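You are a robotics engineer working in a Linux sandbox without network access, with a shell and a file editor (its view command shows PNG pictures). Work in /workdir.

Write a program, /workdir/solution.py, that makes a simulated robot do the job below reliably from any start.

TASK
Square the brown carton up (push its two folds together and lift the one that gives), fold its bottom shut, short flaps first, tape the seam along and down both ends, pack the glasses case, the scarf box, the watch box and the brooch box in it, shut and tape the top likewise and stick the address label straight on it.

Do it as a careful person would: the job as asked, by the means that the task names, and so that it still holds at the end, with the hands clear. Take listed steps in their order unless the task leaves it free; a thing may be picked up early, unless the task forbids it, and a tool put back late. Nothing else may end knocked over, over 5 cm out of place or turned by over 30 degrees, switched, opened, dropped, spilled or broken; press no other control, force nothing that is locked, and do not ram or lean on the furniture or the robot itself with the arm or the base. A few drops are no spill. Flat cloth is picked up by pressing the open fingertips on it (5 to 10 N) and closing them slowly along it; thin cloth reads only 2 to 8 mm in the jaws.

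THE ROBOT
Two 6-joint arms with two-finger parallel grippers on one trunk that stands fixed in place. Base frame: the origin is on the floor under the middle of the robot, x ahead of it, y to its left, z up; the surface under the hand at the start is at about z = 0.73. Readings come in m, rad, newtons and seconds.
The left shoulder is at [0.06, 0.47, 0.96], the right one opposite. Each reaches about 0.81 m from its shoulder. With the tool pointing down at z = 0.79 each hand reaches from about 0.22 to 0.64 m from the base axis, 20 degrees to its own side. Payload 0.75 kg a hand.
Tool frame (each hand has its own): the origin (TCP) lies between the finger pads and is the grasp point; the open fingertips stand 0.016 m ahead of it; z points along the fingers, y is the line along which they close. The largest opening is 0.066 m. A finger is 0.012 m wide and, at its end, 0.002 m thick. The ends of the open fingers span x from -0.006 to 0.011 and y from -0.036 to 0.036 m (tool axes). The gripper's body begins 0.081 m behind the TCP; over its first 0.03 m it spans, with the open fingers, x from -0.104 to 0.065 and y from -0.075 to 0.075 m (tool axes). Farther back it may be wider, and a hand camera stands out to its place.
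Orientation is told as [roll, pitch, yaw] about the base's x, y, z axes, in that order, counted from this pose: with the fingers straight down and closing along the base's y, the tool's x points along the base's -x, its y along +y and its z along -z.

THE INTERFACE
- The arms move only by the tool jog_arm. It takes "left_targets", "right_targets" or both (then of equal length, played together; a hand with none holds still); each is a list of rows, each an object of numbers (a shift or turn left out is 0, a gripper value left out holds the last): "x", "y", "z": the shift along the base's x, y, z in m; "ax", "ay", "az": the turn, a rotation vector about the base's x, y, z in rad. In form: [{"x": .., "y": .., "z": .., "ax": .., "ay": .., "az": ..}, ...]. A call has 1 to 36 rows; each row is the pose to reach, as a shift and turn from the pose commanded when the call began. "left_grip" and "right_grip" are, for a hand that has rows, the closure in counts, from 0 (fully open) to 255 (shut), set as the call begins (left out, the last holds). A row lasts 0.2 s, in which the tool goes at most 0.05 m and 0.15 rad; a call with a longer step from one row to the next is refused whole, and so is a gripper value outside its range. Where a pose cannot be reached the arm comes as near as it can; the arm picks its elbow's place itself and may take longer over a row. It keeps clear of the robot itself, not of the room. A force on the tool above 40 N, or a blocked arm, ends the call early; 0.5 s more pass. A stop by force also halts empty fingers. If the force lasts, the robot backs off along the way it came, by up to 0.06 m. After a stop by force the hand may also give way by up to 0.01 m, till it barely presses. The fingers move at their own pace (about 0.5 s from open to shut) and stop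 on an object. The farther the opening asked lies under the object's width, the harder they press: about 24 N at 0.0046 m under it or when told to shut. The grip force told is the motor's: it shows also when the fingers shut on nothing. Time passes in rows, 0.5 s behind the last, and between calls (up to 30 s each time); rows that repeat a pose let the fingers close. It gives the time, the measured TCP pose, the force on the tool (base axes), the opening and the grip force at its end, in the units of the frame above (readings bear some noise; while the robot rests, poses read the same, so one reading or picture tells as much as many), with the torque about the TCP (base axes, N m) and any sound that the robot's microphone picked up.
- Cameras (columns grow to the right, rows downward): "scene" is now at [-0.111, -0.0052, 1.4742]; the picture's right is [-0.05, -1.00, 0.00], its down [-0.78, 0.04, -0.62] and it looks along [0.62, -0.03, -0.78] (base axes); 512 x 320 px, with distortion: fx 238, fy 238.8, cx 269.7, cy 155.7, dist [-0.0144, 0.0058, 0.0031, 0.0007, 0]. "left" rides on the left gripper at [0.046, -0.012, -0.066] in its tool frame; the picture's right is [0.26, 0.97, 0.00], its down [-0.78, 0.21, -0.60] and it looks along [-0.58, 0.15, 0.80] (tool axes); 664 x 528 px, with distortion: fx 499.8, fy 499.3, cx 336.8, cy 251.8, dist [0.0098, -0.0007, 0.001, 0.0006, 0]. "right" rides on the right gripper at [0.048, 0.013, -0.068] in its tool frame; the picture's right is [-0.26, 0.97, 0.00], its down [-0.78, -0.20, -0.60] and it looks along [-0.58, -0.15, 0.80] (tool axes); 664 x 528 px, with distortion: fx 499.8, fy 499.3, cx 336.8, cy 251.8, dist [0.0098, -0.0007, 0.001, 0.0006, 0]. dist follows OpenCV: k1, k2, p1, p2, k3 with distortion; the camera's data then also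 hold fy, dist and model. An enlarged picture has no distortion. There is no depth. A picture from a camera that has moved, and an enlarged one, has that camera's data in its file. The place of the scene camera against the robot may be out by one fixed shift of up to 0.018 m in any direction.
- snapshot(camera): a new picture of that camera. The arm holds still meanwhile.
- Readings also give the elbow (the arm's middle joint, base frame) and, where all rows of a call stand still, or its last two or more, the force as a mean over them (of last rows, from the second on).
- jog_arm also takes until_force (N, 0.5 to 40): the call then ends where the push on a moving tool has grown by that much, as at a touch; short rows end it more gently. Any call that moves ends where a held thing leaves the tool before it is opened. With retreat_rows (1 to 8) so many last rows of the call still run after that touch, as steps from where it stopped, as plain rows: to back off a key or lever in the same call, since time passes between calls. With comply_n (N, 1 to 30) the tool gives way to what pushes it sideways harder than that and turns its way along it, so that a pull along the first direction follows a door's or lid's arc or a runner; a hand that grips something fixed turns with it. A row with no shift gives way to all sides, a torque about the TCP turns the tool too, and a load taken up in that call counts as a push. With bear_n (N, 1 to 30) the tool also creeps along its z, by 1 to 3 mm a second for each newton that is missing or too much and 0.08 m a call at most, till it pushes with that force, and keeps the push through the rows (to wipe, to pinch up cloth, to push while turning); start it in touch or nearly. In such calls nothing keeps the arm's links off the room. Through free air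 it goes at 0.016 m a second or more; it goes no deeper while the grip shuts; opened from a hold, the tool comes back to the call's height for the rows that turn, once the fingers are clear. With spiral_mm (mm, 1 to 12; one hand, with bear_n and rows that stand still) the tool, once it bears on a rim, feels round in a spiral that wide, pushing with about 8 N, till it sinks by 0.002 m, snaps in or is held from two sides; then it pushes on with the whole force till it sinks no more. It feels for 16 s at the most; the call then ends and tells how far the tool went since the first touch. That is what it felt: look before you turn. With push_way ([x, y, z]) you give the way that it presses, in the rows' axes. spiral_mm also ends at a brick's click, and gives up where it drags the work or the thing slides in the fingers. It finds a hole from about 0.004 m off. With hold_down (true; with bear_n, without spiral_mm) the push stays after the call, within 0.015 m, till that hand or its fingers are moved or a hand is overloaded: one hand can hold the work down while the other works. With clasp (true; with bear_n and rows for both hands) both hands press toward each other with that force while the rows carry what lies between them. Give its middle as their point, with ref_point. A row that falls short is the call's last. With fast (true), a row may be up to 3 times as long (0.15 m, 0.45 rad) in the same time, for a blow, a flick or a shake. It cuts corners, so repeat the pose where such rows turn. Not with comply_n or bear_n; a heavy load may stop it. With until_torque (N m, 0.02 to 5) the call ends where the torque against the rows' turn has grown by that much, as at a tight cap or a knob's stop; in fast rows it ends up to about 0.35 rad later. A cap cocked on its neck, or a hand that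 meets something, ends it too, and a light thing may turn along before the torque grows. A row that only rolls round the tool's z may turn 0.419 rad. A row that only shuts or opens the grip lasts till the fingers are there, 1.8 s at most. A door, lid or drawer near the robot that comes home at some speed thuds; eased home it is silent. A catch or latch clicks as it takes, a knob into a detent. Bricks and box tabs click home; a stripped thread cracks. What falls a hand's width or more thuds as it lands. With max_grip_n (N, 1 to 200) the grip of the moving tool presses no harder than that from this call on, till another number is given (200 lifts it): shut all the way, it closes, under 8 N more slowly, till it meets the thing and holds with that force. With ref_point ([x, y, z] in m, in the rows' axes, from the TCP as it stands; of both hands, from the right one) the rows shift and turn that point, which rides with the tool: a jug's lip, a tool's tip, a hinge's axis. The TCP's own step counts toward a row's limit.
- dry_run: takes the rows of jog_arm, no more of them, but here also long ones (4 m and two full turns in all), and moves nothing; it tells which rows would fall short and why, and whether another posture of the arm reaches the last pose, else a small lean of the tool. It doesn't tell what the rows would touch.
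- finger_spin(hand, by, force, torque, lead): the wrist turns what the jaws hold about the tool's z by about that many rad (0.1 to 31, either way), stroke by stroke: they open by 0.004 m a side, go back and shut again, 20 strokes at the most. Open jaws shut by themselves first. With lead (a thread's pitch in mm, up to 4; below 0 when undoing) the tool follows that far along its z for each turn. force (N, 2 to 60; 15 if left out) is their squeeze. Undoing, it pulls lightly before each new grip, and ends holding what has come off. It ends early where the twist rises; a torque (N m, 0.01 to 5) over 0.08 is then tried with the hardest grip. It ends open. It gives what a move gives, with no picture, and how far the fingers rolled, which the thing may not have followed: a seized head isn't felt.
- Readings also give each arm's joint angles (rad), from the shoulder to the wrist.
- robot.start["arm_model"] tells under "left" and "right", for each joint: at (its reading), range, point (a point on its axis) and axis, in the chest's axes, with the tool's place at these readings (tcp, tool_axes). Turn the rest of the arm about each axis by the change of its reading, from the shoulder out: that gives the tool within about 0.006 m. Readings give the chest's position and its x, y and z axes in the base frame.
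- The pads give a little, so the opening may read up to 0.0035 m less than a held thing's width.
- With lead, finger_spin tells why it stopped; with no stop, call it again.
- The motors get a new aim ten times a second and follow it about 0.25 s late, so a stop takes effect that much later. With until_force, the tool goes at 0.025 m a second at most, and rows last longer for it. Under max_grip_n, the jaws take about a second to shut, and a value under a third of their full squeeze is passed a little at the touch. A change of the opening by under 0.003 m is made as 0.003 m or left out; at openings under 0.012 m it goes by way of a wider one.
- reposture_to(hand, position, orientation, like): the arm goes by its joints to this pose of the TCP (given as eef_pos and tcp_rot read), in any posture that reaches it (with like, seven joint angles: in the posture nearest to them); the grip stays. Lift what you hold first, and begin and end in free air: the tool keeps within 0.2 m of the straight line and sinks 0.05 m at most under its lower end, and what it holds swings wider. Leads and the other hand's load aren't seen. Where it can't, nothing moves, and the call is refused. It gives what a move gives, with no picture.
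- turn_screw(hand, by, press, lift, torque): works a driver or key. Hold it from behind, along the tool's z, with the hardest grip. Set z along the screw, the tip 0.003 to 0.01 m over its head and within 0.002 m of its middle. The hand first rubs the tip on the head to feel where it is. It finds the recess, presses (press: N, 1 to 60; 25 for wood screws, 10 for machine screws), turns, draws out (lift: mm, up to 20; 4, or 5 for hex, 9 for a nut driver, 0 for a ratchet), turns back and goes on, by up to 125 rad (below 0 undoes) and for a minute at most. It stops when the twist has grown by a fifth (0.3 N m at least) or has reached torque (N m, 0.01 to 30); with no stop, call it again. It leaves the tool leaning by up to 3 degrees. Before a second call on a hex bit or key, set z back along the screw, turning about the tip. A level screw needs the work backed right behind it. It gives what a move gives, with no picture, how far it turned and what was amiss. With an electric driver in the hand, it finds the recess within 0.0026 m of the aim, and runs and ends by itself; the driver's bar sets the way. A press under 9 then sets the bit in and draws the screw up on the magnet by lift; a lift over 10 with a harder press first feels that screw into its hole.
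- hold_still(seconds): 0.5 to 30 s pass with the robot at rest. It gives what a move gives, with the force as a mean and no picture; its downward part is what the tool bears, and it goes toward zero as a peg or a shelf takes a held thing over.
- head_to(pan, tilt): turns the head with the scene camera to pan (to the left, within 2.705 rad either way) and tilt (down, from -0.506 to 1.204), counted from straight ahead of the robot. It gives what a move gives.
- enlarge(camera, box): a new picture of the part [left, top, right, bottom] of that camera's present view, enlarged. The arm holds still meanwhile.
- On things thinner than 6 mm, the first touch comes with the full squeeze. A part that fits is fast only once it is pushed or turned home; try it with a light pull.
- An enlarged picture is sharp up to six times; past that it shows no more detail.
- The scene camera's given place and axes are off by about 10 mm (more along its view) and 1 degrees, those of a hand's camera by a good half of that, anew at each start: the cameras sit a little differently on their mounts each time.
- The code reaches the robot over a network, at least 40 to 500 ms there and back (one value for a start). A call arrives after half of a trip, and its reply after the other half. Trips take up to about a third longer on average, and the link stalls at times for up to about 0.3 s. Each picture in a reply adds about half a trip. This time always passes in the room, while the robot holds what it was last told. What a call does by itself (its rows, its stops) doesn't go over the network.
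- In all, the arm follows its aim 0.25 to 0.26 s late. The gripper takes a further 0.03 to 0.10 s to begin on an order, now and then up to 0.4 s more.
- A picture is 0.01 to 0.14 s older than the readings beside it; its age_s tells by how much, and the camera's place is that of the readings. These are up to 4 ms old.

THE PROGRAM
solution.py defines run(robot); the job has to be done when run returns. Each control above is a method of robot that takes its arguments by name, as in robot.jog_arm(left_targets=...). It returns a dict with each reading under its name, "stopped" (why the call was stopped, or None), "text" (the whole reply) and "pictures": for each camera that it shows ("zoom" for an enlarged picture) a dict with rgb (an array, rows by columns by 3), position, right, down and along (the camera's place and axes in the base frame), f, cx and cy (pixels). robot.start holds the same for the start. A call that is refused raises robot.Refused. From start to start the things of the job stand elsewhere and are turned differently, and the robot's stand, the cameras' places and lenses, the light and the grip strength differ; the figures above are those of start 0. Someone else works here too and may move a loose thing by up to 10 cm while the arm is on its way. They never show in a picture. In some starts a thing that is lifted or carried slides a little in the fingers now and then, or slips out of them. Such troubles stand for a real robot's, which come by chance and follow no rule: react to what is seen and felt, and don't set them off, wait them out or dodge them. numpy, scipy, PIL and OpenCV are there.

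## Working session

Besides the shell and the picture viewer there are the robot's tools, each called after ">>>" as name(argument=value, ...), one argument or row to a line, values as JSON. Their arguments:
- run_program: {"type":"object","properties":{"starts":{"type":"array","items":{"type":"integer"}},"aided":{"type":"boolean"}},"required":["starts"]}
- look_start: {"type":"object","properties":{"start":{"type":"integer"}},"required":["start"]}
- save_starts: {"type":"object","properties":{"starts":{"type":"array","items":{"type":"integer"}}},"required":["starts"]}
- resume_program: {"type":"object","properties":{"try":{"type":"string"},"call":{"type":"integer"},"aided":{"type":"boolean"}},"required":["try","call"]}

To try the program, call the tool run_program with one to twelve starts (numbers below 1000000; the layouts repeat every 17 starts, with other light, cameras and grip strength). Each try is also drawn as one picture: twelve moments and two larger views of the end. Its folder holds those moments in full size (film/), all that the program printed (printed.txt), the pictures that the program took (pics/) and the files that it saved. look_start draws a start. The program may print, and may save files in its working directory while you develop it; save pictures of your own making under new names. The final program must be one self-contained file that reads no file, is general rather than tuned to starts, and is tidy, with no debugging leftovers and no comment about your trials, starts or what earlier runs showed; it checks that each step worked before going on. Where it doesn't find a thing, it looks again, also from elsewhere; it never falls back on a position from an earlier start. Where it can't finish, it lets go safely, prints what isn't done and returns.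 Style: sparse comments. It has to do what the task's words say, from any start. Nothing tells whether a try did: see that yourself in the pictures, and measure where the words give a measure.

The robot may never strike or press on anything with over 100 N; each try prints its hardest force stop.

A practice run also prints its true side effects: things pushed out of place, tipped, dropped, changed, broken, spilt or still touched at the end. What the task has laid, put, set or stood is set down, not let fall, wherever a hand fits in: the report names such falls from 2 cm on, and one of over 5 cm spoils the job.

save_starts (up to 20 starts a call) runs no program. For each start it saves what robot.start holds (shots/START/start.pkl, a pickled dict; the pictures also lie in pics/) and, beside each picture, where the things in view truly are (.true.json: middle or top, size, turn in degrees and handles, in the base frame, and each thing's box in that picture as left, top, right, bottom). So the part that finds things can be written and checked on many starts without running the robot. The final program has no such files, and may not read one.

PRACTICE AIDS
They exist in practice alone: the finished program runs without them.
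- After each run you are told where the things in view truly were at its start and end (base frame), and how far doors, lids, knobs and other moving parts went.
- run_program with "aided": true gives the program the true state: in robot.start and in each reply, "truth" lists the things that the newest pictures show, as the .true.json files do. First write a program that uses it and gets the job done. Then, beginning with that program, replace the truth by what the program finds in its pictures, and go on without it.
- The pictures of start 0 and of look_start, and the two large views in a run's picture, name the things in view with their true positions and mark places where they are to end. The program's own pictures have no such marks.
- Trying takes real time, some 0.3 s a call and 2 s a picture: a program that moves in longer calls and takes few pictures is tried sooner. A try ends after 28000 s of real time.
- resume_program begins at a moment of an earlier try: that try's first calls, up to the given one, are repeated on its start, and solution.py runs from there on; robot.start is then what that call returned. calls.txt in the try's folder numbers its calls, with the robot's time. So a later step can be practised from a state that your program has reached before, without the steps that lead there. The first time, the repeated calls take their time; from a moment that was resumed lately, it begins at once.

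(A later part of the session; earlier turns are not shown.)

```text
truly, at the start (base frame, m): brown carton middle [0.526, -0.181, 0.732], turned -92.0 degrees; glasses case middle [0.4, 0.048, 0.748], turned -96.0 degrees; brown carton inside top [0.481, -0.179, 0.818], turned -92.0 degrees; scarf box middle [0.484, 0.027, 0.745], turned -84.0 degrees; watch box middle [0.38, 0.186, 0.75], turned -165.0 degrees; brooch box middle [0.299, 0.089, 0.744], turned -105.0 degrees; address label middle [0.593, 0.072, 0.805], turned -73.0 degrees; brown carton left bottom flap middle [0.437, -0.143, 0.739], turned to 0.0 degrees (shut 90.0, open 0.0); brown carton front bottom flap middle [0.432, -0.178, 0.732], turned to 0.0 degrees (shut 90.0, open 0.0); brown carton back bottom flap middle [0.426, -0.347, 0.742], turned to 0.0 degrees (shut 90.0, open 0.0); phone bridge middle [0.517, 0.245, 0.747], turned -90.0 degrees; brown carton left wall middle [0.527, -0.146, 0.739], turned to 2.0 degrees (shut 90.0, open 0.0); label feeder middle [0.618, 0.08, 0.767], turned -73.0 degrees; brown carton back wall middle [0.52, -0.351, 0.742], turned to 178.0 degrees (shut 90.0, open 0.0); light bar middle [0.517, 0.309, 0.752], turned 0.0 degrees; brown carton left top flap middle [0.617, -0.149, 0.739], turned to 0.0 degrees (shut 90.0, open 0.0)
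truly, at the end (base frame, m): brown carton middle [0.383, -0.228, 0.782], turned 154.0 degrees; scarf box middle [0.366, -0.165, 0.752], turned 154.0 degrees; address label middle [0.442, -0.114, 0.835], turned -116.0 degrees; battery pack middle [0.342, 0.44, 0.753], turned -86.0 degrees; purple turntable middle [0.332, 0.605, 0.739], turned -90.0 degrees; red tape gun middle [0.479, -0.602, 0.759], turned 8.0 degrees; side rail middle [0.517, 0.462, 0.747], turned -90.0 degrees; side rail middle [0.517, 0.412, 0.747], turned -90.0 degrees; light bar middle [0.517, 0.361, 0.752], turned 0.0 degrees; bar rest middle [0.517, 0.35, 0.736], turned -90.0 degrees; light bar middle [0.517, 0.309, 0.752], turned 0.0 degrees; orange t-shirt middle [0.54, -0.859, 0.76], its own corners (two of the hem, then the upper outer ends) [[0.554, -0.893, 0.737], [0.557, -0.866, 0.731], [0.625, -0.801, 0.731], [0.439, -0.887, 0.731]], the middle of its top edge [0.522, -0.815, 0.732], 21% lying open; phone bridge middle [0.517, 0.245, 0.747], turned -90.0 degrees; slotted post middle [0.477, 0.84, 0.817], turned -90.0 degrees
truly, parts that move: brown carton left bottom flap turns from 90 (shut) to 0 (open) degrees: 0 at the start, 0 to 147.6 on the way, 89.7 at the end; brown carton front bottom flap turns from 90 (shut) to 0 (open) degrees: 0 at the start, -1.4 to 90.3 on the way, 90 at the end; brown carton back bottom flap turns from 90 (shut) to 0 (open) degrees: 0 at the start, -1.5 to 90.3 on the way, 90 at the end; brown carton left wall turns from 90 (shut) to 0 (open) degrees: 2 at the start, 2 to 135 on the way, 88.1 at the end; brown carton back wall turns from 90 (shut) to 0 (open) degrees: 178 at the start, 45 to 178 on the way, 91.9 at the end; brown carton left top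 flap turns from 90 (shut) to 0 (open) degrees: 0 at the start, 0 to 126.1 on the way, 90 at the end; brown carton right bottom flap turns from 90 (shut) to 0 (open) degrees: -0 at the start, -0 to 148 on the way, 89.7 at the end; brown carton front top flap turns from 90 (shut) to 0 (open) degrees: 0 at the start, -82.3 to 90.3 on the way, 90.1 at the end
The carton is packed, taped and labelled.

start 115: the program ran to its end; ended at 1452 s after 770 calls; force stops 0; side effects: none; picture: runs/139_start115/film.png
truly, at the start (base frame, m): brown carton middle [0.479, -0.192, 0.732], turned -76.0 degrees; glasses case middle [0.482, 0.044, 0.748], turned -85.0 degrees; brown carton inside top [0.436, -0.203, 0.818], turned -76.0 degrees; scarf box middle [0.558, 0.075, 0.745], turned -90.0 degrees; watch box middle [0.37, 0.037, 0.75], turned 113.0 degrees; brooch box middle [0.414, 0.268, 0.744], turned 5.0 degrees; address label middle [0.659, 0.137, 0.805], turned -87.0 degrees; brown carton left bottom flap middle [0.383, -0.18, 0.739], turned to 0.0 degrees (shut 90.0, open 0.0); brown carton front bottom flap middle [0.388, -0.215, 0.732], turned to 0.0 degrees (shut 90.0, open 0.0); brown carton left wall middle [0.47, -0.158, 0.739], turned to 2.0 degrees (shut 90.0, open 0.0); brown carton back bottom flap middle [0.43, -0.38, 0.742], turned to 0.0 degrees (shut 90.0, open 0.0); brown carton left top flap middle [0.557, -0.136, 0.739], turned to 0.0 degrees (shut 90.0, open 0.0); brown carton back wall middle [0.521, -0.356, 0.742], turned to 178.0 degrees (shut 90.0, open 0.0); brown carton front top flap middle [0.57, -0.169, 0.732], turned to 0.0 degrees (shut 90.0, open 0.0); brown carton back top flap middle [0.612, -0.333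, 0.742], turned to 0.0 degrees (shut 90.0, open 0.0); phone bridge middle [0.567, 0.295, 0.747], turned -90.0 degrees
truly, at the end (base frame, m): brown carton middle [0.39, -0.227, 0.782], turned 152.0 degrees; glasses case middle [0.419, -0.094, 0.755], turned 158.0 degrees; brown carton inside top [0.43, -0.15, 0.738], turned 152.0 degrees; scarf box middle [0.376, -0.167, 0.752], turned 153.0 degrees; watch box middle [0.479, -0.218, 0.757], turned 153.0 degrees; brooch box middle [0.519, -0.158, 0.751], turned 62.0 degrees; address label middle [0.454, -0.113, 0.835], turned -116.0 degrees; battery pack middle [0.392, 0.49, 0.753], turned -86.0 degrees; purple turntable middle [0.382, 0.655, 0.739], turned -90.0 degrees; red tape gun middle [0.508, -0.574, 0.759], turned 10.0 degrees; side rail middle [0.567, 0.512, 0.747], turned -90.0 degrees; side rail middle [0.567, 0.462, 0.747], turned -90.0 degrees; light bar middle [0.567, 0.411, 0.752], turned 0.0 degrees; bar rest middle [0.567, 0.4, 0.736], turned -90.0 degrees; light bar middle [0.567, 0.359, 0.752], turned 0.0 degrees; phone bridge middle [0.567, 0.295, 0.747], turned -90.0 degrees
truly, parts that move: brown carton left bottom flap turns from 90 (shut) to 0 (open) degrees: 0 at the start, 0 to 146.1 on the way, 89.7 at the end; brown carton front bottom flap turns from 90 (shut) to 0 (open) degrees: 0 at the start, -1.5 to 90.3 on the way, 90 at the end; brown carton left wall turns from 90 (shut) to 0 (open) degrees: 2 at the start, 2 to 135 on the way, 87.8 at the end; brown carton back bottom flap turns from 90 (shut) to 0 (open) degrees: 0 at the start, -1.5 to 90.3 on the way, 90 at the end; brown carton left top flap turns from 90 (shut) to 0 (open) degrees: 0 at the start, -1.5 to 126.2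 on the way, 90 at the end; brown carton back wall turns from 90 (shut) to 0 (open) degrees: 178 at the start, 45 to 178 on the way, 92.2 at the end; brown carton front top flap turns from 90 (shut) to 0 (open) degrees: 0 at the start, -83.9 to 90.3 on the way, 90 at the end; brown carton back top flap turns from 90 (shut) to 0 (open) degrees: 0 at the start, -82.7 to 90.3 on the way, 90.3 at the end
Squaring again: stopped in row 5 (right hand): the arm was blocked (hand on something outside); the commanded pose is now the measured one
The carton is packed, taped and labelled.

start 116: the program ran to its end; ended at 1166 s after 640 calls; force stops 0; side effects: none; picture: runs/139_start116/film.png
truly, at the start (base frame, m): brown carton middle [0.446, -0.089, 0.732], turned -91.0 degrees; glasses case middle [0.403, 0.155, 0.748], turned -89.0 degrees; brown carton inside top [0.402, -0.088, 0.818], turned -91.0 degrees; scarf box middle [0.5, 0.124, 0.745], turned -100.0 degrees; watch box middle [0.316, 0.108, 0.75], turned 19.0 degrees; brooch box middle [0.373, 0.298, 0.744], turned 133.0 degrees; address label middle [0.637, 0.143, 0.805], turned -112.0 degrees; brown carton back bottom flap middle [0.349, -0.257, 0.742], turned to 0.0 degrees (shut 90.0, open 0.0); brown carton front bottom flap middle [0.352, -0.087, 0.732], turned to 0.0 degrees (shut 90.0, open 0.0); brown carton back wall middle [0.443, -0.259, 0.742], turned to 178.0 degrees (shut 90.0, open 0.0); brown carton left bottom flap middle [0.357, -0.052, 0.739], turned to 0.0 degrees (shut 90.0, open 0.0); brown carton left wall middle [0.447, -0.054, 0.739], turned to 2.0 degrees (shut 90.0, open 0.0); brown carton back top flap middle [0.537, -0.26, 0.742], turned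 to 0.0 degrees (shut 90.0, open 0.0); brown carton front top flap middle [0.54, -0.091, 0.732], turned to 0.0 degrees (shut 90.0, open 0.0); brown carton left top flap middle [0.537, -0.055, 0.739], turned to 0.0 degrees (shut 90.0, open 0.0); phone bridge middle [0.517, 0.345, 0.747], turned -90.0 degrees
truly, at the end (base frame, m): brown carton middle [0.397, -0.22, 0.782], turned 152.0 degrees; brooch box middle [0.525, -0.149, 0.751], turned -31.0 degrees; address label middle [0.456, -0.106, 0.835], turned -118.0 degrees; battery pack middle [0.342, 0.54, 0.753], turned -86.0 degrees; side rail middle [0.517, 0.512, 0.747], turned -90.0 degrees; light bar middle [0.517, 0.461, 0.752], turned 0.0 degrees; side rail middle [0.517, 0.562, 0.747], turned -90.0 degrees; purple turntable middle [0.332, 0.705, 0.739], turned -90.0 degrees; light bar middle [0.517, 0.409, 0.752], turned 0.0 degrees; bar rest middle [0.517, 0.45, 0.736], turned -90.0 degrees; orange t-shirt middle [0.54, -0.759, 0.76], its own corners (two of the hem, then the upper outer ends) [[0.553, -0.793, 0.737], [0.557, -0.766, 0.731], [0.625, -0.701, 0.731], [0.439, -0.787, 0.731]], the middle of its top edge [0.522, -0.715, 0.732], 21% lying open; phone bridge middle [0.517, 0.345, 0.747], turned -90.0 degrees; red tape gun middle [0.549, -0.455, 0.759], turned 19.0 degrees
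truly, parts that move: brown carton back bottom flap turns from 90 (shut) to 0 (open) degrees: 0 at the start, -2 to 90.3 on the way, 90 at the end; brown carton front bottom flap turns from 90 (shut) to 0 (open) degrees: 0 at the start, -1.5 to 90.3 on the way, 90 at the end; brown carton back wall turns from 90 (shut) to 0 (open) degrees: 178 at the start, 45 to 178 on the way, 92 at the end; brown carton left bottom flap turns from 90 (shut) to 0 (open) degrees: 0 at the start, 0 to 147.7 on the way, 89.7 at the end; brown carton left wall turns from 90 (shut) to 0 (open) degrees: 2 at the start, 2 to 135 on the way, 88 at the end; brown carton back top flap turns from 90 (shut) to 0 (open) degrees: 0 at the start, -79.2 to 90.3 on the way, 90.2 at the end; brown carton front top flap turns from 90 (shut) to 0 (open) degrees: 0 at the start, -82.2 to 90.3 on the way, 90.1 at the end; brown carton left top flap turns from 90 (shut) to 0 (open) degrees: 0 at the start, 0 to 126.2 on the way, 90 at the end
The carton is packed, taped and labelled.

start 117: the program ran to its end; ended at 1257 s after 646 calls; force stops 0; side effects: none; picture: runs/139_start117/film.png
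truly, at the start (base frame, m): brown carton middle [0.487, -0.145, 0.732], turned -90.0 degrees; glasses case middle [0.453, 0.105, 0.748], turned -89.0 degrees; brown carton inside top [0.442, -0.145, 0.818], turned -90.0 degrees; scarf box middle [0.55, 0.125, 0.745], turned 77.0 degrees; watch box middle [0.379, 0.24, 0.75], turned 13.0 degrees; brooch box middle [0.364, 0.044, 0.744], turned -54.0 degrees; address label middle [0.65, 0.115, 0.805], turned -90.0 degrees; purple turntable middle [0.382, 0.655, 0.739], turned -90.0 degrees; slotted post middle [0.467, 0.89, 0.817], turned -90.0 degrees; slotted post middle [0.527, 0.89, 0.817], turned -90.0 degrees; brown carton left bottom flap middle [0.397, -0.11, 0.739], turned to 0.0 degrees (shut 90.0, open 0.0); brown carton front bottom flap middle [0.393, -0.145, 0.732], turned to 0.0 degrees (shut 90.0, open 0.0); battery pack middle [0.392, 0.49, 0.753], turned -86.0 degrees; brown carton back bottom flap middle [0.393, -0.315, 0.742], turned to 0.0 degrees (shut 90.0, open 0.0); brown carton left wall middle [0.487, -0.11, 0.739], turned to 2.0 degrees (shut 90.0, open 0.0); slotted post middle [0.587, 0.89, 0.817], turned -90.0 degrees
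truly, at the end (base frame, m): brown carton middle [0.387, -0.239, 0.782], turned 153.0 degrees; scarf box middle [0.37, -0.178, 0.752], turned 153.0 degrees; address label middle [0.449, -0.123, 0.835], turned -115.0 degrees; battery pack middle [0.392, 0.49, 0.753], turned -86.0 degrees; purple turntable middle [0.382, 0.655, 0.739], turned -90.0 degrees; red tape gun middle [0.515, -0.572, 0.759], turned 9.0 degrees; side rail middle [0.567, 0.512, 0.747], turned -90.0 degrees; side rail middle [0.567, 0.462, 0.747], turned -90.0 degrees; light bar middle [0.567, 0.411, 0.752], turned 0.0 degrees; bar rest middle [0.567, 0.4, 0.736], turned -90.0 degrees; light bar middle [0.567, 0.359, 0.752], turned 0.0 degrees; orange t-shirt middle [0.59, -0.809, 0.76], its own corners (two of the hem, then the upper outer ends) [[0.603, -0.843, 0.737], [0.607, -0.816, 0.731], [0.675, -0.751, 0.731], [0.489, -0.837, 0.731]], the middle of its top edge [0.572, -0.765, 0.732], 21% lying open; phone bridge middle [0.567, 0.295, 0.747], turned -90.0 degrees
truly, parts that move: brown carton left bottom flap turns from 90 (shut) to 0 (open) degrees: 0 at the start, 0 to 148.1 on the way, 89.7 at the end; brown carton front bottom flap turns from 90 (shut) to 0 (open) degrees: 0 at the start, -1.4 to 90.3 on the way, 90 at the end; brown carton back bottom flap turns from 90 (shut) to 0 (open) degrees: 0 at the start, -1.5 to 90.3 on the way, 90 at the end; brown carton left wall turns from 90 (shut) to 0 (open) degrees: 2 at the start, 2 to 135 on the way, 88.4 at the end; brown carton right bottom flap turns from 90 (shut) to 0 (open) degrees: -0 at the start, -0 to 144.8 on the way, 89.7 at the end; brown carton left top flap turns from 90 (shut) to 0 (open) degrees: 0 at the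 start, -1.5 to 126.2 on the way, 90 at the end; brown carton front top flap turns from 90 (shut) to 0 (open) degrees: 0 at the start, -84.6 to 90.3 on the way, 90 at the end; brown carton back wall turns from 90 (shut) to 0 (open) degrees: 178 at the start, 45 to 178 on the way, 91.6 at the end
Packing on: stopped in row 5 (left hand): the held thing left the tool; the commanded pose is now the measured one
The carton is packed, taped and labelled.

start 118: the program ran to its end; ended at 1184 s after 649 calls; force stops 0; side effects: none; picture: runs/139_start118/film.png
truly, at the start (base frame, m): brown carton middle [0.487, -0.145, 0.732], turned -90.0 degrees; glasses case middle [0.426, 0.251, 0.748], turned -81.0 degrees; brown carton inside top [0.442, -0.145, 0.818], turned -90.0 degrees; scarf box middle [0.557, 0.106, 0.745], turned 91.0 degrees; watch box middle [0.367, 0.055, 0.75], turned -88.0 degrees; brooch box middle [0.339, 0.245, 0.744], turned 41.0 degrees; address label middle [0.65, 0.115, 0.805], turned -90.0 degrees; brown carton left bottom flap middle [0.397, -0.11, 0.739], turned to 0.0 degrees (shut 90.0, open 0.0); brown carton front bottom flap middle [0.393, -0.145, 0.732], turned to 0.0 degrees (shut 90.0, open 0.0); brown carton left wall middle [0.487, -0.11, 0.739], turned to 2.0 degrees (shut 90.0, open 0.0); brown carton back bottom flap middle [0.393, -0.315, 0.742], turned to 0.0 degrees (shut 90.0, open 0.0); brown carton back wall middle [0.487, -0.315, 0.742], turned to 178.0 degrees (shut 90.0, open 0.0); brown carton left top flap middle [0.577, -0.11, 0.739], turned to 0.0 degrees (shut 90.0, open 0.0); brown carton front top flap middle [0.581, -0.145, 0.732], turned to 0.0 degrees (shut 90.0, open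 0.0); phone bridge middle [0.567, 0.295, 0.747], turned -90.0 degrees; brown carton back top flap middle [0.581, -0.315, 0.742], turned to 0.0 degrees (shut 90.0, open 0.0)
truly, at the end (base frame, m): brown carton middle [0.401, -0.246, 0.782], turned 156.0 degrees; brown carton inside top [0.436, -0.167, 0.738], turned 156.0 degrees; scarf box middle [0.382, -0.185, 0.752], turned -23.0 degrees; address label middle [0.453, -0.126, 0.835], turned -114.0 degrees; battery pack middle [0.392, 0.49, 0.753], turned -86.0 degrees; purple turntable middle [0.382, 0.655, 0.739], turned -90.0 degrees; red tape gun middle [0.516, -0.566, 0.759], turned 9.0 degrees; side rail middle [0.567, 0.512, 0.747], turned -90.0 degrees; side rail middle [0.567, 0.462, 0.747], turned -90.0 degrees; light bar middle [0.567, 0.411, 0.752], turned 0.0 degrees; bar rest middle [0.567, 0.4, 0.736], turned -90.0 degrees; light bar middle [0.567, 0.359, 0.752], turned 0.0 degrees; orange t-shirt middle [0.59, -0.809, 0.76], its own corners (two of the hem, then the upper outer ends) [[0.604, -0.843, 0.737], [0.607, -0.816, 0.731], [0.675, -0.751, 0.731], [0.489, -0.837, 0.731]], the middle of its top edge [0.572, -0.765, 0.732], 21% lying open; phone bridge middle [0.567, 0.295, 0.747], turned -90.0 degrees
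truly, parts that move: brown carton left bottom flap turns from 90 (shut) to 0 (open) degrees: 0 at the start, 0 to 147.8 on the way, 89.7 at the end; brown carton front bottom flap turns from 90 (shut) to 0 (open) degrees: 0 at the start, -1.5 to 90.3 on the way, 90 at the end; brown carton left wall turns from 90 (shut) to 0 (open) degrees: 2 at the start, 2 to 135 on the way, 87.9 at the end; brown carton back bottom flap turns from 90 (shut) to 0 (open) degrees: 0 at the start, -1.5 to 90.3 on the way, 90 at the end; brown carton back wall turns from 90 (shut) to 0 (open) degrees: 178 at the start, 45 to 178 on the way, 92.1 at the end; brown carton left top flap turns from 90 (shut) to 0 (open) degrees: 0 at the start, -1.3 to 123.6 on the way, 90 at the end; brown carton front top flap turns from 90 (shut) to 0 (open) degrees: 0 at the start, -80.9 to 90.3 on the way, 90.1 at the end; brown carton back top flap turns from 90 (shut) to 0 (open) degrees: 0 at the start, -85.1 to 90.3 on the way, 90.3 at the end
The carton is packed, taped and labelled.

start 119: the program ran to its end; ended at 1258 s after 628 calls; force stops 0; side effects: none; picture: runs/139_start119/film.png
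truly, at the start (base frame, m): brown carton middle [0.343, -0.168, 0.732], turned -78.0 degrees; glasses case middle [0.329, 0.08, 0.748], turned -64.0 degrees; brown carton inside top [0.299, -0.177, 0.818], turned -78.0 degrees; scarf box middle [0.525, -0.018, 0.745], turned -105.0 degrees; watch box middle [0.261, 0.271, 0.75], turned 139.0 degrees; brooch box middle [0.442, 0.182, 0.744], turned 65.0 degrees; address label middle [0.556, 0.183, 0.805], turned -104.0 degrees; brown carton left bottom flap middle [0.248, -0.152, 0.739], turned to 0.0 degrees (shut 90.0, open 0.0); brown carton left wall middle [0.336, -0.134, 0.739], turned to 2.0 degrees (shut 90.0, open 0.0); brown carton front bottom flap middle [0.251, -0.187, 0.732], turned to 0.0 degrees (shut 90.0, open 0.0); brown carton left top flap middle [0.424, -0.115, 0.739], turned to 0.0 degrees (shut 90.0, open 0.0); label feeder middle [0.581, 0.176, 0.767], turned -104.0 degrees; phone bridge middle [0.467, 0.295, 0.747], turned -90.0 degrees; brown carton front top flap middle [0.435, -0.148, 0.732], turned to 0.0 degrees (shut 90.0, open 0.0); brown carton back bottom flap middle [0.286, -0.353, 0.742], turned to 0.0 degrees (shut 90.0, open 0.0); brown carton back wall middle [0.378, -0.334, 0.742], turned to 178.0 degrees (shut 90.0, open 0.0)
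truly, at the end (base frame, m): brown carton middle [0.382, -0.222, 0.782], turned 152.0 degrees; brown carton inside top [0.422, -0.145, 0.738], turned 152.0 degrees; scarf box middle [0.365, -0.161, 0.752], turned -28.0 degrees; address label middle [0.435, -0.111, 0.835], turned -119.0 degrees; battery pack middle [0.292, 0.49, 0.753], turned -86.0 degrees; side rail middle [0.467, 0.512, 0.747], turned -90.0 degrees; side rail middle [0.467, 0.462, 0.747], turned -90.0 degrees; purple turntable middle [0.282, 0.655, 0.739], turned -90.0 degrees; light bar middle [0.467, 0.411, 0.752], turned 0.0 degrees; bar rest middle [0.467, 0.4, 0.736], turned -90.0 degrees; light bar middle [0.467, 0.359, 0.752], turned 0.0 degrees; orange t-shirt middle [0.49, -0.809, 0.76], its own corners (two of the hem, then the upper outer ends) [[0.504, -0.843, 0.737], [0.507, -0.816, 0.731], [0.575, -0.751, 0.731], [0.389, -0.837, 0.731]], the middle of its top edge [0.472, -0.765, 0.732], 21% lying open; red tape gun middle [0.502, -0.511, 0.759], turned 16.0 degrees; phone bridge middle [0.467, 0.295, 0.747], turned -90.0 degrees
truly, parts that move: brown carton left bottom flap turns from 90 (shut) to 0 (open) degrees: 0 at the start, 0 to 148.1 on the way, 89.7 at the end; brown carton left wall turns from 90 (shut) to 0 (open) degrees: 2 at the start, 2 to 135 on the way, 88.1 at the end; brown carton front bottom flap turns from 90 (shut) to 0 (open) degrees: 0 at the start, -1.4 to 90.3 on the way, 90 at the end; brown carton left top flap turns from 90 (shut) to 0 (open) degrees: 0 at the start, -1.4 to 126.2 on the way, 90 at the end; brown carton front top flap turns from 90 (shut) to 0 (open) degrees: 0 at the start, -82.6 to 90.3 on the way, 90 at the end; brown carton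 back bottom flap turns from 90 (shut) to 0 (open) degrees: 0 at the start, -1.5 to 90.3 on the way, 90 at the end; brown carton back wall turns from 90 (shut) to 0 (open) degrees: 178 at the start, 45 to 178 on the way, 91.9 at the end; brown carton back top flap turns from 90 (shut) to 0 (open) degrees: 0 at the start, -82.5 to 90.3 on the way, 90.2 at the end
The carton is packed, taped and labelled.
```

View /workdir/runs/139_start111/film.png

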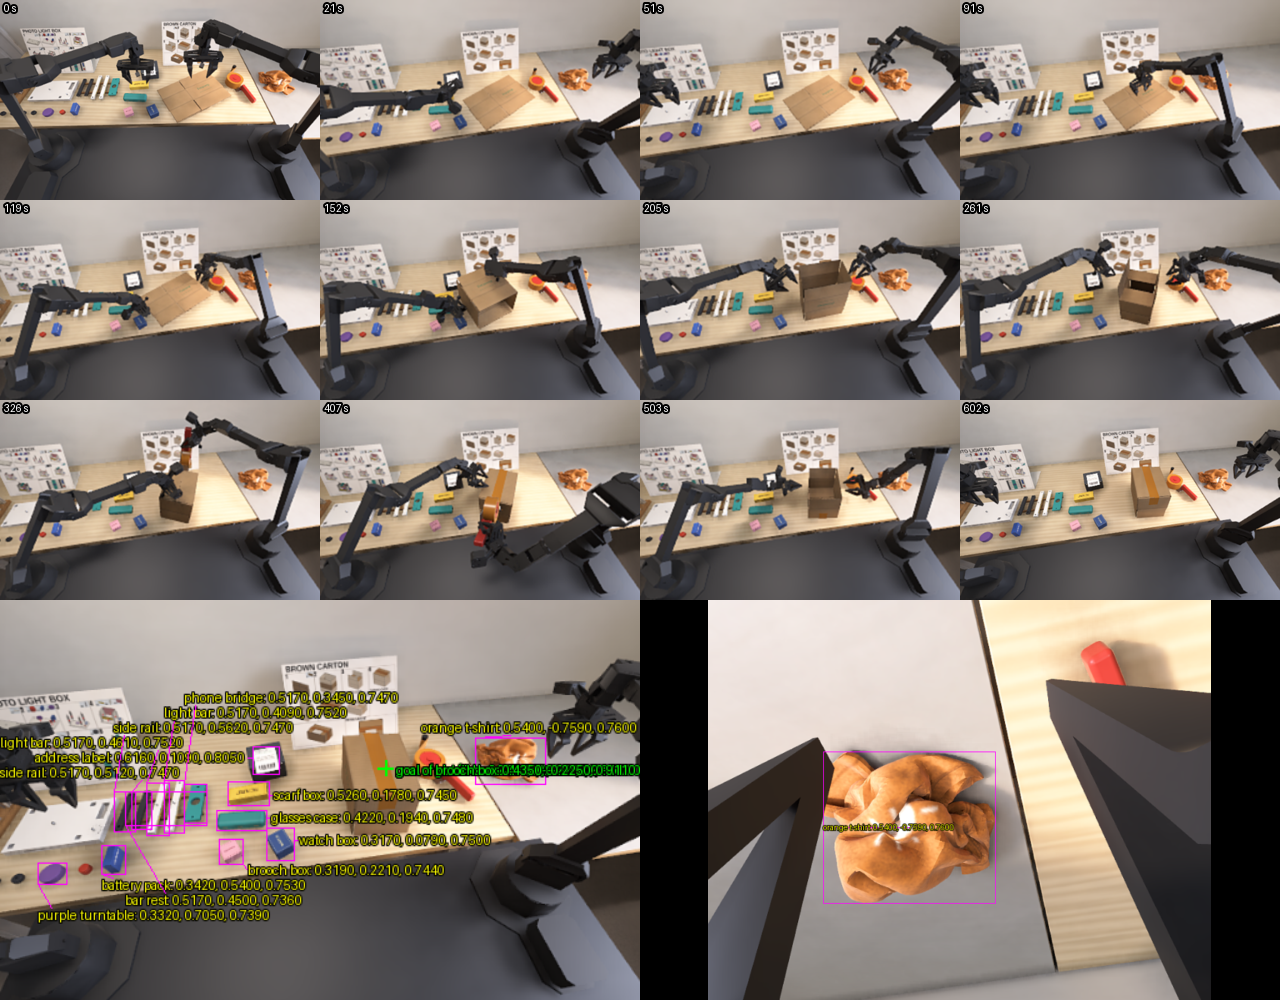

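```bash
cd /workdir; cat runs/139_start111/calls.txt | sed -n '265,335p' | cut -c1-150; ls runs/139_start111/pics | grep png | tail -30 | tr '\n' ' '; cat dev/mont.py
```

```text
265 471.1 s jog_arm
266 472.9 s jog_arm
267 476.1 s jog_arm
268 477.4 s jog_arm
269 478.2 s reposture_to
270 479.6 s jog_arm
271 481.2 s jog_arm
272 485.4 s jog_arm
273 486.2 s reposture_to
274 487.5 s jog_arm
275 489.1 s jog_arm
276 493.5 s jog_arm
277 493.6 s enlarge
278 499.1 s jog_arm
279 499.3 s enlarge
280 502.9 s jog_arm
281 502.9 s enlarge
282 504.7 s jog_arm
283 505.9 s jog_arm
284 507.8 s jog_arm
285 515.0 s jog_arm
286 516.8 s jog_arm
287 520.0 s jog_arm
288 521.4 s jog_arm
289 522.4 s jog_arm
290 522.4 s enlarge
291 529.0 s jog_arm
292 529.1 s enlarge
293 530.5 s jog_arm
294 533.9 s jog_arm
295 535.2 s reposture_to
296 536.5 s jog_arm
297 538.3 s jog_arm
298 540.7 s jog_arm
299 541.5 s reposture_to
300 542.9 s jog_arm
301 544.8 s jog_arm
302 548.6 s jog_arm
303 553.1 s jog_arm
304 553.2 s enlarge
305 554.6 s jog_arm
306 554.7 s enlarge
307 556.1 s jog_arm
308 557.0 s jog_arm
309 560.4 s jog_arm
310 561.2 s reposture_to
311 562.6 s jog_arm
312 564.4 s jog_arm
313 566.8 s jog_arm
314 567.6 s reposture_to
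315 569.0 s jog_arm
316 570.7 s jog_arm
317 574.7 s jog_arm
318 579.1 s jog_arm
319 579.2 s enlarge
320 580.6 s jog_arm
321 580.7 s enlarge
322 582.1 s jog_arm
323 583.1 s jog_arm
324 584.1 s jog_arm
325 587.5 s jog_arm
326 588.7 s reposture_to
327 590.1 s jog_arm
328 591.9 s jog_arm
329 594.3 s jog_arm
330 595.1 s reposture_to
331 596.4 s jog_arm
332 598.2 s jog_arm
333 602.2 s jog_arm
245_right.png 248_right.png 249_zoom.png 250_zoom.png 254_zoom.png 255_zoom.png 257_right.png 261_right.png 264_right.png 266_right.png 268_right.png 272_right.png 274_right.png 277_right.png 279_right.png 288_zoom.png 290_right.png 291_zoom.png 292_zoom.png 296_zoom.png 298_zoom.png 315_zoom.png 317_zoom.png 320_zoom.png 329_zoom.png 331_zoom.png 344_zoom.png 346_zoom.png 360_zoom.png 362_zoom.png import sys,glob,os
from PIL import Image,ImageDraw
# usage: mont.py run cols width pat... 
run=sorted(glob.glob('/workdir/runs/*'))[-1] if sys.argv[1]=='-' else sorted(glob.glob(f'/workdir/runs/{sys.argv[1]}*'))[0]
cols=int(sys.argv[2]);w=int(sys.argv[3]);fs=[]
for p in sys.argv[4:]: fs+=sorted(f for f in glob.glob(f'{run}/{p}') if f.endswith(('png','jpg')))
ims=[Image.open(f).convert('RGB') for f in fs]
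ims=[i.resize((w,int(i.height*w/i.width)),Image.LANCZOS) for i in ims]
rows=[ims[i:i+cols] for i in range(0,len(ims),cols)]
W=Image.new('RGB',(w*min(cols,len(ims)),sum(max(i.height for i in r) for r in rows)));y=0;k=0
for r in rows:
    for j,i in enumerate(r):
        ImageDraw.Draw(i).text((3,3),os.path.basename(fs[k])[:-4],fill=(0,255,255));W.paste(i,(j*w,y));k+=1
    y+=max(i.height for i in r)
W.save('/workdir/v/a.png');print(run,len(fs),W.size)
```

```bash
cd /workdir && python dev/mont.py 139_start111 3 420 'pics/29[68]_zoom.png' 'pics/3[0-4]*_zoom.png'; sed -n '250,268p' runs/139_start111/calls.txt
```

```text
/workdir/runs/139_start111 9 (1260, 786)
250 441.9 s jog_arm
251 443.3 s jog_arm
252 443.4 s enlarge
253 447.1 s jog_arm
254 447.2 s snapshot
255 447.3 s enlarge
256 447.5 s enlarge
257 448.9 s jog_arm
258 453.3 s jog_arm
259 453.4 s enlarge
260 458.7 s jog_arm
261 458.8 s enlarge
262 460.5 s jog_arm
263 461.7 s jog_arm
264 463.9 s jog_arm
265 471.1 s jog_arm
266 472.9 s jog_arm
267 476.1 s jog_arm
268 477.4 s jog_arm
```

View /workdir/v/a.png

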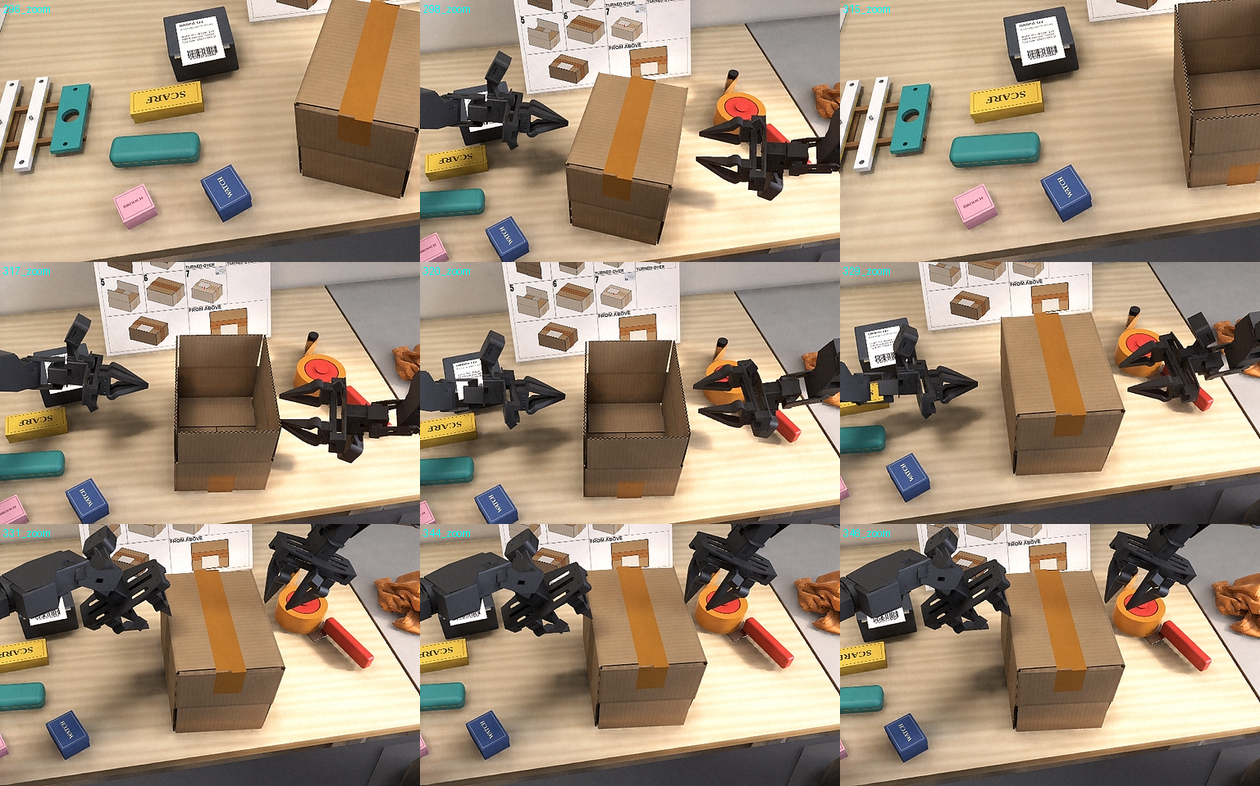

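```bash
cd /workdir && cat src/20_rig.py
```

```text
# Cameras

class View:
    """A picture with the place and axes (right, down, along) of its camera."""

    shares, weight = None, 1.0

    def __init__(self, picture):
        self.rgb = np.ascontiguousarray(picture["rgb"], np.uint8)
        self.place = vec(picture["position"])
        u, _, v = np.linalg.svd(np.c_[picture["right"], picture["down"], picture["along"]])
        self.axes = u @ v
        self.focal = vec(picture["f"], picture.get("fy", picture["f"]))
        self.middle = vec(picture["cx"], picture["cy"])
        self.dist = vec(picture.get("dist", np.zeros(5)))

    def pixel(self, points):
        d = (np.asarray(points, float) - self.place) @ self.axes
        x, y = np.moveaxis(np.clip(d[..., :2] / np.maximum(d[..., 2:], 1e-3), -2, 2), -1, 0)
        k1, k2, p1, p2, k3 = self.dist
        r = x * x + y * y
        g = 1 + k1 * r + k2 * r ** 2 + k3 * r ** 3
        bent = [x * g + 2 * p1 * x * y + p2 * (r + 2 * x * x), y * g + 2 * p2 * x * y + p1 * (r + 2 * y * y)]
        return np.stack(bent, -1) * self.focal + self.middle

    def sees(self, points, margin=2):
        uv = self.pixel(points)
        return ((uv > margin) & (uv < vec(self.rgb.shape[1::-1]) - 1 - margin)).all(-1)

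    def sample(self, grid, image=None):
        uv = self.pixel(grid).astype(np.float32)
        return cv2.remap(self.rgb if image is None else image, uv[..., 0], uv[..., 1], cv2.INTER_LINEAR)


def plane(origin, down, right, rows, cols):
    return origin + np.arange(rows)[:, None, None] * down + np.arange(cols)[:, None] * right


# Motion

ROOM = {"table": block((0, 0), 0, 3, 3, TABLE), "platform": block((-0.81, 0), 0, 1, 1, 0.85),
        "mast": block((-1, 0), 0, 1, 0.25, 2),
        "left base": block((0.06, 0.47), 0, 0.06, 0.06, 0.98), "right base": block((0.06, -0.47), 0, 0.06, 0.06, 0.98)}
PARK = {"left": (vec(0.32, 0.5, 1.02), DOWN), "right": (vec(0.3, -0.64, 1.02), DOWN)}


class Rig:
    """Moves the arms in true coordinates and takes pictures with corrected cameras."""

    def __init__(self, robot):
        self.robot, self.now = robot, robot.start
        self.offset = {h: np.zeros(6) for h in HANDS}
        self.askew = {c: np.zeros(6) for c in HANDS + ("scene",)}
        self.sent = {h: self.reading(h) for h in HANDS}
        self.aim = dict(self.sent)
        self.trim = {h: np.zeros(6) for h in HANDS}
        self.drift = {h: np.zeros(6) for h in HANDS}
        self.weight = {h: (0.0, np.zeros(3)) for h in HANDS}
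        self.unsure = set(HANDS)
        self.load = {h: () for h in HANDS}
        self.blocks = dict(ROOM, unseen=block((0, 0), 0, 3, 3, 0.82), back=block((1.66, 0), 0, 1, 3, 0.98))
        self.mount, self.overview, self.table_tint, self.things = {}, None, {}, {}
        self.rise, self.edge, self.contrast, self.rips, self.gun, self.home = np.zeros(3), 0.2, 0.05, 0, None, None
        for h in HANDS:
            view, (p, R) = View(robot.start["pictures"][h]), self.reading(h)
            self.mount[h] = R.T @ (view.place - p), R.T @ view.axes

    def reading(self, hand):
        return vec(self.now[hand + "_eef_pos"]), Rotation.from_euler("xyz", self.now[hand + "_tcp_rot"]).as_matrix() @ DOWN

    def joints(self, hand):
        return np.delete(vec(self.now[hand + "_joint angles"]), 2) + self.offset[hand]

    def pose(self, hand):
        p, R = forward(hand, self.joints(hand))
        return p + self.rise, R

    def tip(self, hand):
        p, R = self.pose(hand)
        return p + 0.016 * R[:, 2]

    def width(self, hand):
        return self.now[hand + "_gripper_width"]

    def allowance(self, hand, q):
        """What the joints must be told beyond their aim, for their offsets, sag and friction."""
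        lift = levers(hand, q, vec(-0.02, 0, -0.1))[:, 2]
        newtons, point = self.weight[hand]
        return (SAG * lift + newtons * levers(hand, q, point)[:, 2] / STIFFNESS + self.trim[hand] - self.offset[hand]
                + (FRICTION + LOAD_FRICTION * abs(lift)) * self.drift[hand])

    def adopt(self, hand):
        """Takes the read pose as the commanded one."""
        self.sent[hand], self.aim[hand] = self.reading(hand), self.pose(hand)
        self.trim[hand], self.drift[hand] = np.zeros(6), np.zeros(6)

    def follow(self, ways, speed=0.03, swing=0.12, rest=0, grips=None, **options):
        """Leads the hands through equally long lists of poses."""
        def split(starts, ends, length, angle):
            n = 1 + int(max(max(norm(b[0] - a[0]) / length, norm(rotvec(b[1] @ a[1].T)) / angle) for a, b in zip(starts, ends)))
            return [[between(a, b, (i + 1) / n) for a, b in zip(starts, ends)] for i in range(n)]

        def told(hand, pose):
            q = inverse(hand, *pose)
            if slack(hand, pose) < -0.1:
                raise Failed(f"the {hand} hand cannot reach {pose[0].round(2)}")
            self.drift[hand] = np.clip(self.drift[hand] + (q - inverse(hand, *self.aim[hand])) / 0.003, -1, 1)
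            self.aim[hand] = pose
            p, R = forward(hand, q + self.allowance(hand, q))
            return forward(hand, np.clip(inverse(hand, p - self.rise, R), np.minimum(LOWER, -UPPER), UPPER - 0.003))

        steps = [[self.sent[h] for h in ways]]
        for poses in zip(*ways.values()):
            for step in split([self.aim[h] for h in ways], poses, speed, swing):
                steps += split(steps[-1], [told(h, pose) for h, pose in zip(ways, step)], 0.0495, 0.149)
        rows = dict(zip(ways, map(list, zip(*steps))))
        rows = {h: r[1:] + r[-1:] * rest for h, r in rows.items()}
        for h, opening in (grips or {}).items():
            options[h + "_grip"] = int(round(255 * (1 - np.clip(opening / 0.066, 0, 1))))
        while any(rows.values()):
            n = min(next((i for i, (_, R) in enumerate(r) if i == 36 or norm(rotvec(R @ self.sent[h][1].T)) > 2.8), len(r))
                    for h, r in rows.items())
            for h, r in rows.items():
                p0, R0 = self.sent[h]
                options[h + "_targets"] = [dict(zip(("x", "y", "z", "ax", "ay", "az"), np.r_[p - p0, rotvec(R @ R0.T)].tolist()))
                                           for p, R in r[:n]]
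            self.now = self.robot.jog_arm(**options)
            self.rips += sum(line.count("rip") for line in self.now["text"].splitlines() if line.startswith("heard"))
            why = self.now["stopped"] or ("out of reach" if "out of reach" in self.now["text"] else None)
            if why:
                for h in ways:
                    self.adopt(h)
                    self.unsure.add(h)
                    if "left the tool" in why and (len(ways) == 1 or h + " hand" in why):
                        self.load[h], self.weight[h] = (), (0.0, np.zeros(3))
                raise Failed(why)
            for h, r in rows.items():
                self.sent[h], rows[h] = r[n - 1], r[n:]

    def lead(self, steps, **options):
        self.follow({h: [step[h] for step in steps] for h in HANDS}, **options)

    def line(self, hand, *poses, grip=None, **options):
        self.follow({hand: poses}, grips=None if grip is None else {hand: grip}, **options)

    def shift(self, hand, by, **options):
        self.line(hand, (self.aim[hand][0] + by, self.aim[hand][1]), **options)

    def grip(self, hand, opening, rest=3, **options):
        self.line(hand, self.aim[hand], grip=opening, rest=rest, **options)
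        return self.width(hand)

    def settle(self, *hands, within=0.002):
        """Takes out what is left between the aimed and the reached pose."""
        for _ in range(3):
            off = [h for h in hands if norm(self.aim[h][0] - self.pose(h)[0]) > within
                   or norm(rotvec(self.aim[h][1] @ self.pose(h)[1].T)) > 12 * within]
            if not off:
                return
            for h in off:
                miss = inverse(h, *self.aim[h]) - inverse(h, *self.pose(h))
                self.trim[h] = np.clip(self.trim[h] + miss, -0.05, 0.05)
                self.drift[h] = np.clip(self.drift[h] + miss / 0.003, -1, 1)
            self.follow({h: [self.aim[h]] for h in off}, rest=1)

    def effort(self, ways):
        """The force with which hands push these ways, judged by how far they stay behind."""
        lag = sum((self.aim[h][0] - self.pose(h)[0]) @ way for h, way in ways.items())
        return lag / sum((pressing(h, self.aim[h], way, self.tip(h))[0] - self.aim[h][0]) @ way for h, way in ways.items())

    def resync(self, hand):
        """After a stop the commanded pose is not known exactly, so it is set anew."""
        told = self.reading(hand)
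        try:
            self.now = self.robot.reposture_to(hand=hand, position=told[0].tolist(), orientation=list(self.now[hand + "_tcp_rot"]),
                                               like=list(self.now[hand + "_joint angles"]))
        except self.robot.Refused:
            return
        self.adopt(hand)
        self.sent[hand] = told
        self.unsure.discard(hand)

    def route(self, hand, goal, beside):
        other = HANDS[1 - HANDS.index(hand)]
        still = balls(other, beside, self.load[other])
        start = inverse(hand, *self.aim[hand])

        def gaps(q):
            moving = balls(hand, q, self.load[hand])
            return np.minimum(gap_to_blocks(*moving, list(self.blocks.values())), gap_between(moving, still))

        ends, rng = gaps(vec(start, goal)) - 0.004, np.random.default_rng(0)
        if gap_between(balls(hand, goal, self.load[hand]), still)[0] < -0.01:
            return None
        up, least = vec(0, -0.25, 0, 0, 0, 0), np.maximum(LOWER + 0.12, (-3, -3, 0.65, -3, -3, -3))
        lifts = [[end + up * n for end, n in zip((start, goal), ns)] for ns in ((0, 0), (0, 1), (1, 0), (1, 1), (2, 1), (1, 2), (2, 2))]
        detours = [[np.clip(start + (goal - start) * t + up + rng.normal(0, spread, 6), least, UPPER - 0.12) for t in (0.25, 0.75)]
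                   for spread in np.linspace(0.1, 0.9, 700)]
        detours.sort(key=lambda vias: np.linalg.norm(np.diff([start, *vias, goal], axis=0) * (2, 2, 2, 1, 1, 0.5), axis=1).sum())
        for vias in lifts + detours:
            q = joint_line([start, *vias, goal], 0.035)
            need = np.minimum(np.minimum(ends[0] + 0.08 * abs(q - start).max(1), ends[1] + 0.08 * abs(q - goal).max(1)), 0.02)
            heights = forward(hand, q)[0][:, 2]
            if heights.max() < max(1.45, heights[0] + 0.05) and q[:, 1].min() > LOWER[1] and (gaps(q) > need).all():
                return q
        return None

    def travel(self, goals, pace=1.0, grips=None):
        """Brings hands to poses through free air, by their joints. An arm that falls short gets a new route."""
        try:
            self.take_routes(goals, pace, grips)
        except Failed as trouble:
            if "out of reach" not in str(trouble):
                raise
            self.take_routes(goals, pace, grips)

    def take_routes(self, goals, pace, grips):
        for h in self.unsure & set(goals):
            self.resync(h)
        for order in (list(goals), list(goals)[::-1])[:len(goals)]:
            at, routes = {h: inverse(h, *self.aim[h]) for h in HANDS}, {}
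            for h in order:
                at[h] = inverse(h, *goals[h])
                routes[h] = self.route(h, at[h], at[HANDS[1 - HANDS.index(h)]])
                self.trim[h] = np.zeros(6)
            if all(q is not None for q in routes.values()):
                break
        else:
            raise Failed("no free way for the " + " and ".join(goals) + " arm")
        n, timed = 1, {}
        for h, q in routes.items():
            p, R = forward(h, q)
            cost = np.max([np.linalg.norm(np.diff(p, axis=0), axis=1) / 0.04, abs(np.diff(q, axis=0)).max(1) / 0.17,
                           Rotation.from_matrix(R[1:] @ R[:-1].transpose(0, 2, 1)).magnitude() / 0.13], 0)
            timed[h] = np.r_[0, np.cumsum(cost + 1e-9)] / pace
            n = max(n, int(timed[h][-1]) + 1)
        rows = {h: np.c_[tuple(np.interp(np.linspace(0, t[-1], n + 1)[1:], t, c) for c in routes[h].T)] for h, t in timed.items()}
        together = len(rows) == 1 or gap_between(*[balls(h, rows[h], self.load[h]) for h in HANDS]).min() > 0.02
        for group in [list(rows)] if together else [[h] for h in rows]:
            self.follow({h: list(zip(*forward(h, rows[h]))) for h in group}, speed=0.05, swing=0.15, rest=1,
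                        grips={h: g for h, g in (grips or {}).items() if h in group})

    def go(self, hand, pose, grip=None, pace=1.0):
        self.travel({hand: pose}, pace, None if grip is None else {hand: grip})

    def park(self, *hands):
        away = {h: PARK[h] for h in hands if norm(self.aim[h][0] - PARK[h][0]) > 0.03}
        if away:
            self.travel(away)

    def withdraw(self, *hands):
        """Eases off, lets go and backs the hands away along their fingers and upward, as far as they easily can."""
        for h in hands:
            self.resync(h)
            self.load[h], self.weight[h] = (), (0.0, np.zeros(3))
        for h in hands:
            p, R = self.aim[h]
            away = max(((p - R[:, 2] * back + Z * up, R) for back, up in ((0.04, 0.05), (0.07, 0), (0, 0.06), (0.03, 0))),
                       key=lambda pose: min(slack(h, pose), 0.02))
            with contextlib.suppress(Failed):
                self.grip(h, min(self.width(h) + 0.012, FULL), max_grip_n=200)
                self.line(h, away, speed=0.015)
        self.park(*hands)

    def others(self, *names):
        return [b for name, b in self.blocks.items() if name not in names]

    def camera(self, name, given, offset=None, askew=None):
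        """Where a camera truly is. Given is its told place and axes or, on a hand, the arm's read joints."""
        e = self.askew[name] if askew is None else askew
        if name == "scene":
            return given[0] + e[:3] + self.rise, turn(e[3:]) @ given[1]
        p, R = forward(name, given + (self.offset[name] if offset is None else offset))
        return p + R @ (self.mount[name][0] + e[:3]) + self.rise, R @ turn(e[3:]) @ self.mount[name][1]

    def corrected(self, name, picture):
        view = View(picture)
        view.name, view.given = name, (view.place, view.axes)
        if name != "scene":
            R = view.axes @ self.mount[name][1].T
            view.given = inverse(name, view.place - R @ self.mount[name][0], R)
        view.place, view.axes = self.camera(name, view.given)
        return view

    def look(self, name):
        return self.corrected(name, self.robot.snapshot(camera=name)["pictures"][name])

    def zoom(self, point, times):
        """An enlarged picture of the scene camera round a point."""
        if self.overview is None:
            self.overview = self.look("scene")
        size = vec(self.overview.rgb.shape[1::-1])
        half = size / times / 2
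        uv = np.clip(self.overview.pixel(point), half, size - 1 - half)
        reply = self.robot.enlarge(camera="scene", box=[int(v) for v in np.r_[uv - half, uv + half]])
        return self.corrected("scene", reply["pictures"]["zoom"])

    def glances(self, point, times, free=()):
        """Ever wider pictures of a place, then with the free hands out of the way, then from these hands."""
        yield self.zoom(point, times)
        yield self.zoom(point, times * 0.65)
        if free:
            self.park(*free)
            yield self.zoom(point, times * 0.8)
            yield self.zoom(point, 1.8)
        for hand in free:
            view = self.peer(hand, point, [point + vec(dx, SIDE[hand] * dy, up) for dx, dy, up in
                                           ((0, 0.15, 0.33), (-0.1, 0.25, 0.3), (-0.15, 0, 0.3))])
            self.park(hand)
            if view:
                yield view

    def search(self, what, spot, point, times, free=()):
        for view in self.glances(point, times, free):
            found = spot(view)
            if found:
                return found
        raise Failed(f"the {what} is not seen as it should be")

    def peer(self, hand, target, places):
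        """A picture of a point from the first of these camera places that the hand can take."""
        for place in places:
            poses = [(place - R @ self.mount[hand][0], R) for R in (facing(target - place, heading(a) + 0.01 * Z) @ self.mount[hand][1].T
                                                                    for a in np.linspace(0, 2 * np.pi, 24, endpoint=False))]
            poses.sort(key=lambda pose: abs(inverse(hand, *pose)[5]) * 0.05 - min(slack(hand, pose), 0.25))
            for pose in poses[:12]:
                if slack(hand, pose) > 0.05 and gap_to_blocks(*balls(hand, inverse(hand, *pose)), list(self.blocks.values()))[0] > 0.02:
                    self.go(hand, pose)
                    return self.look(hand)
        return None
```

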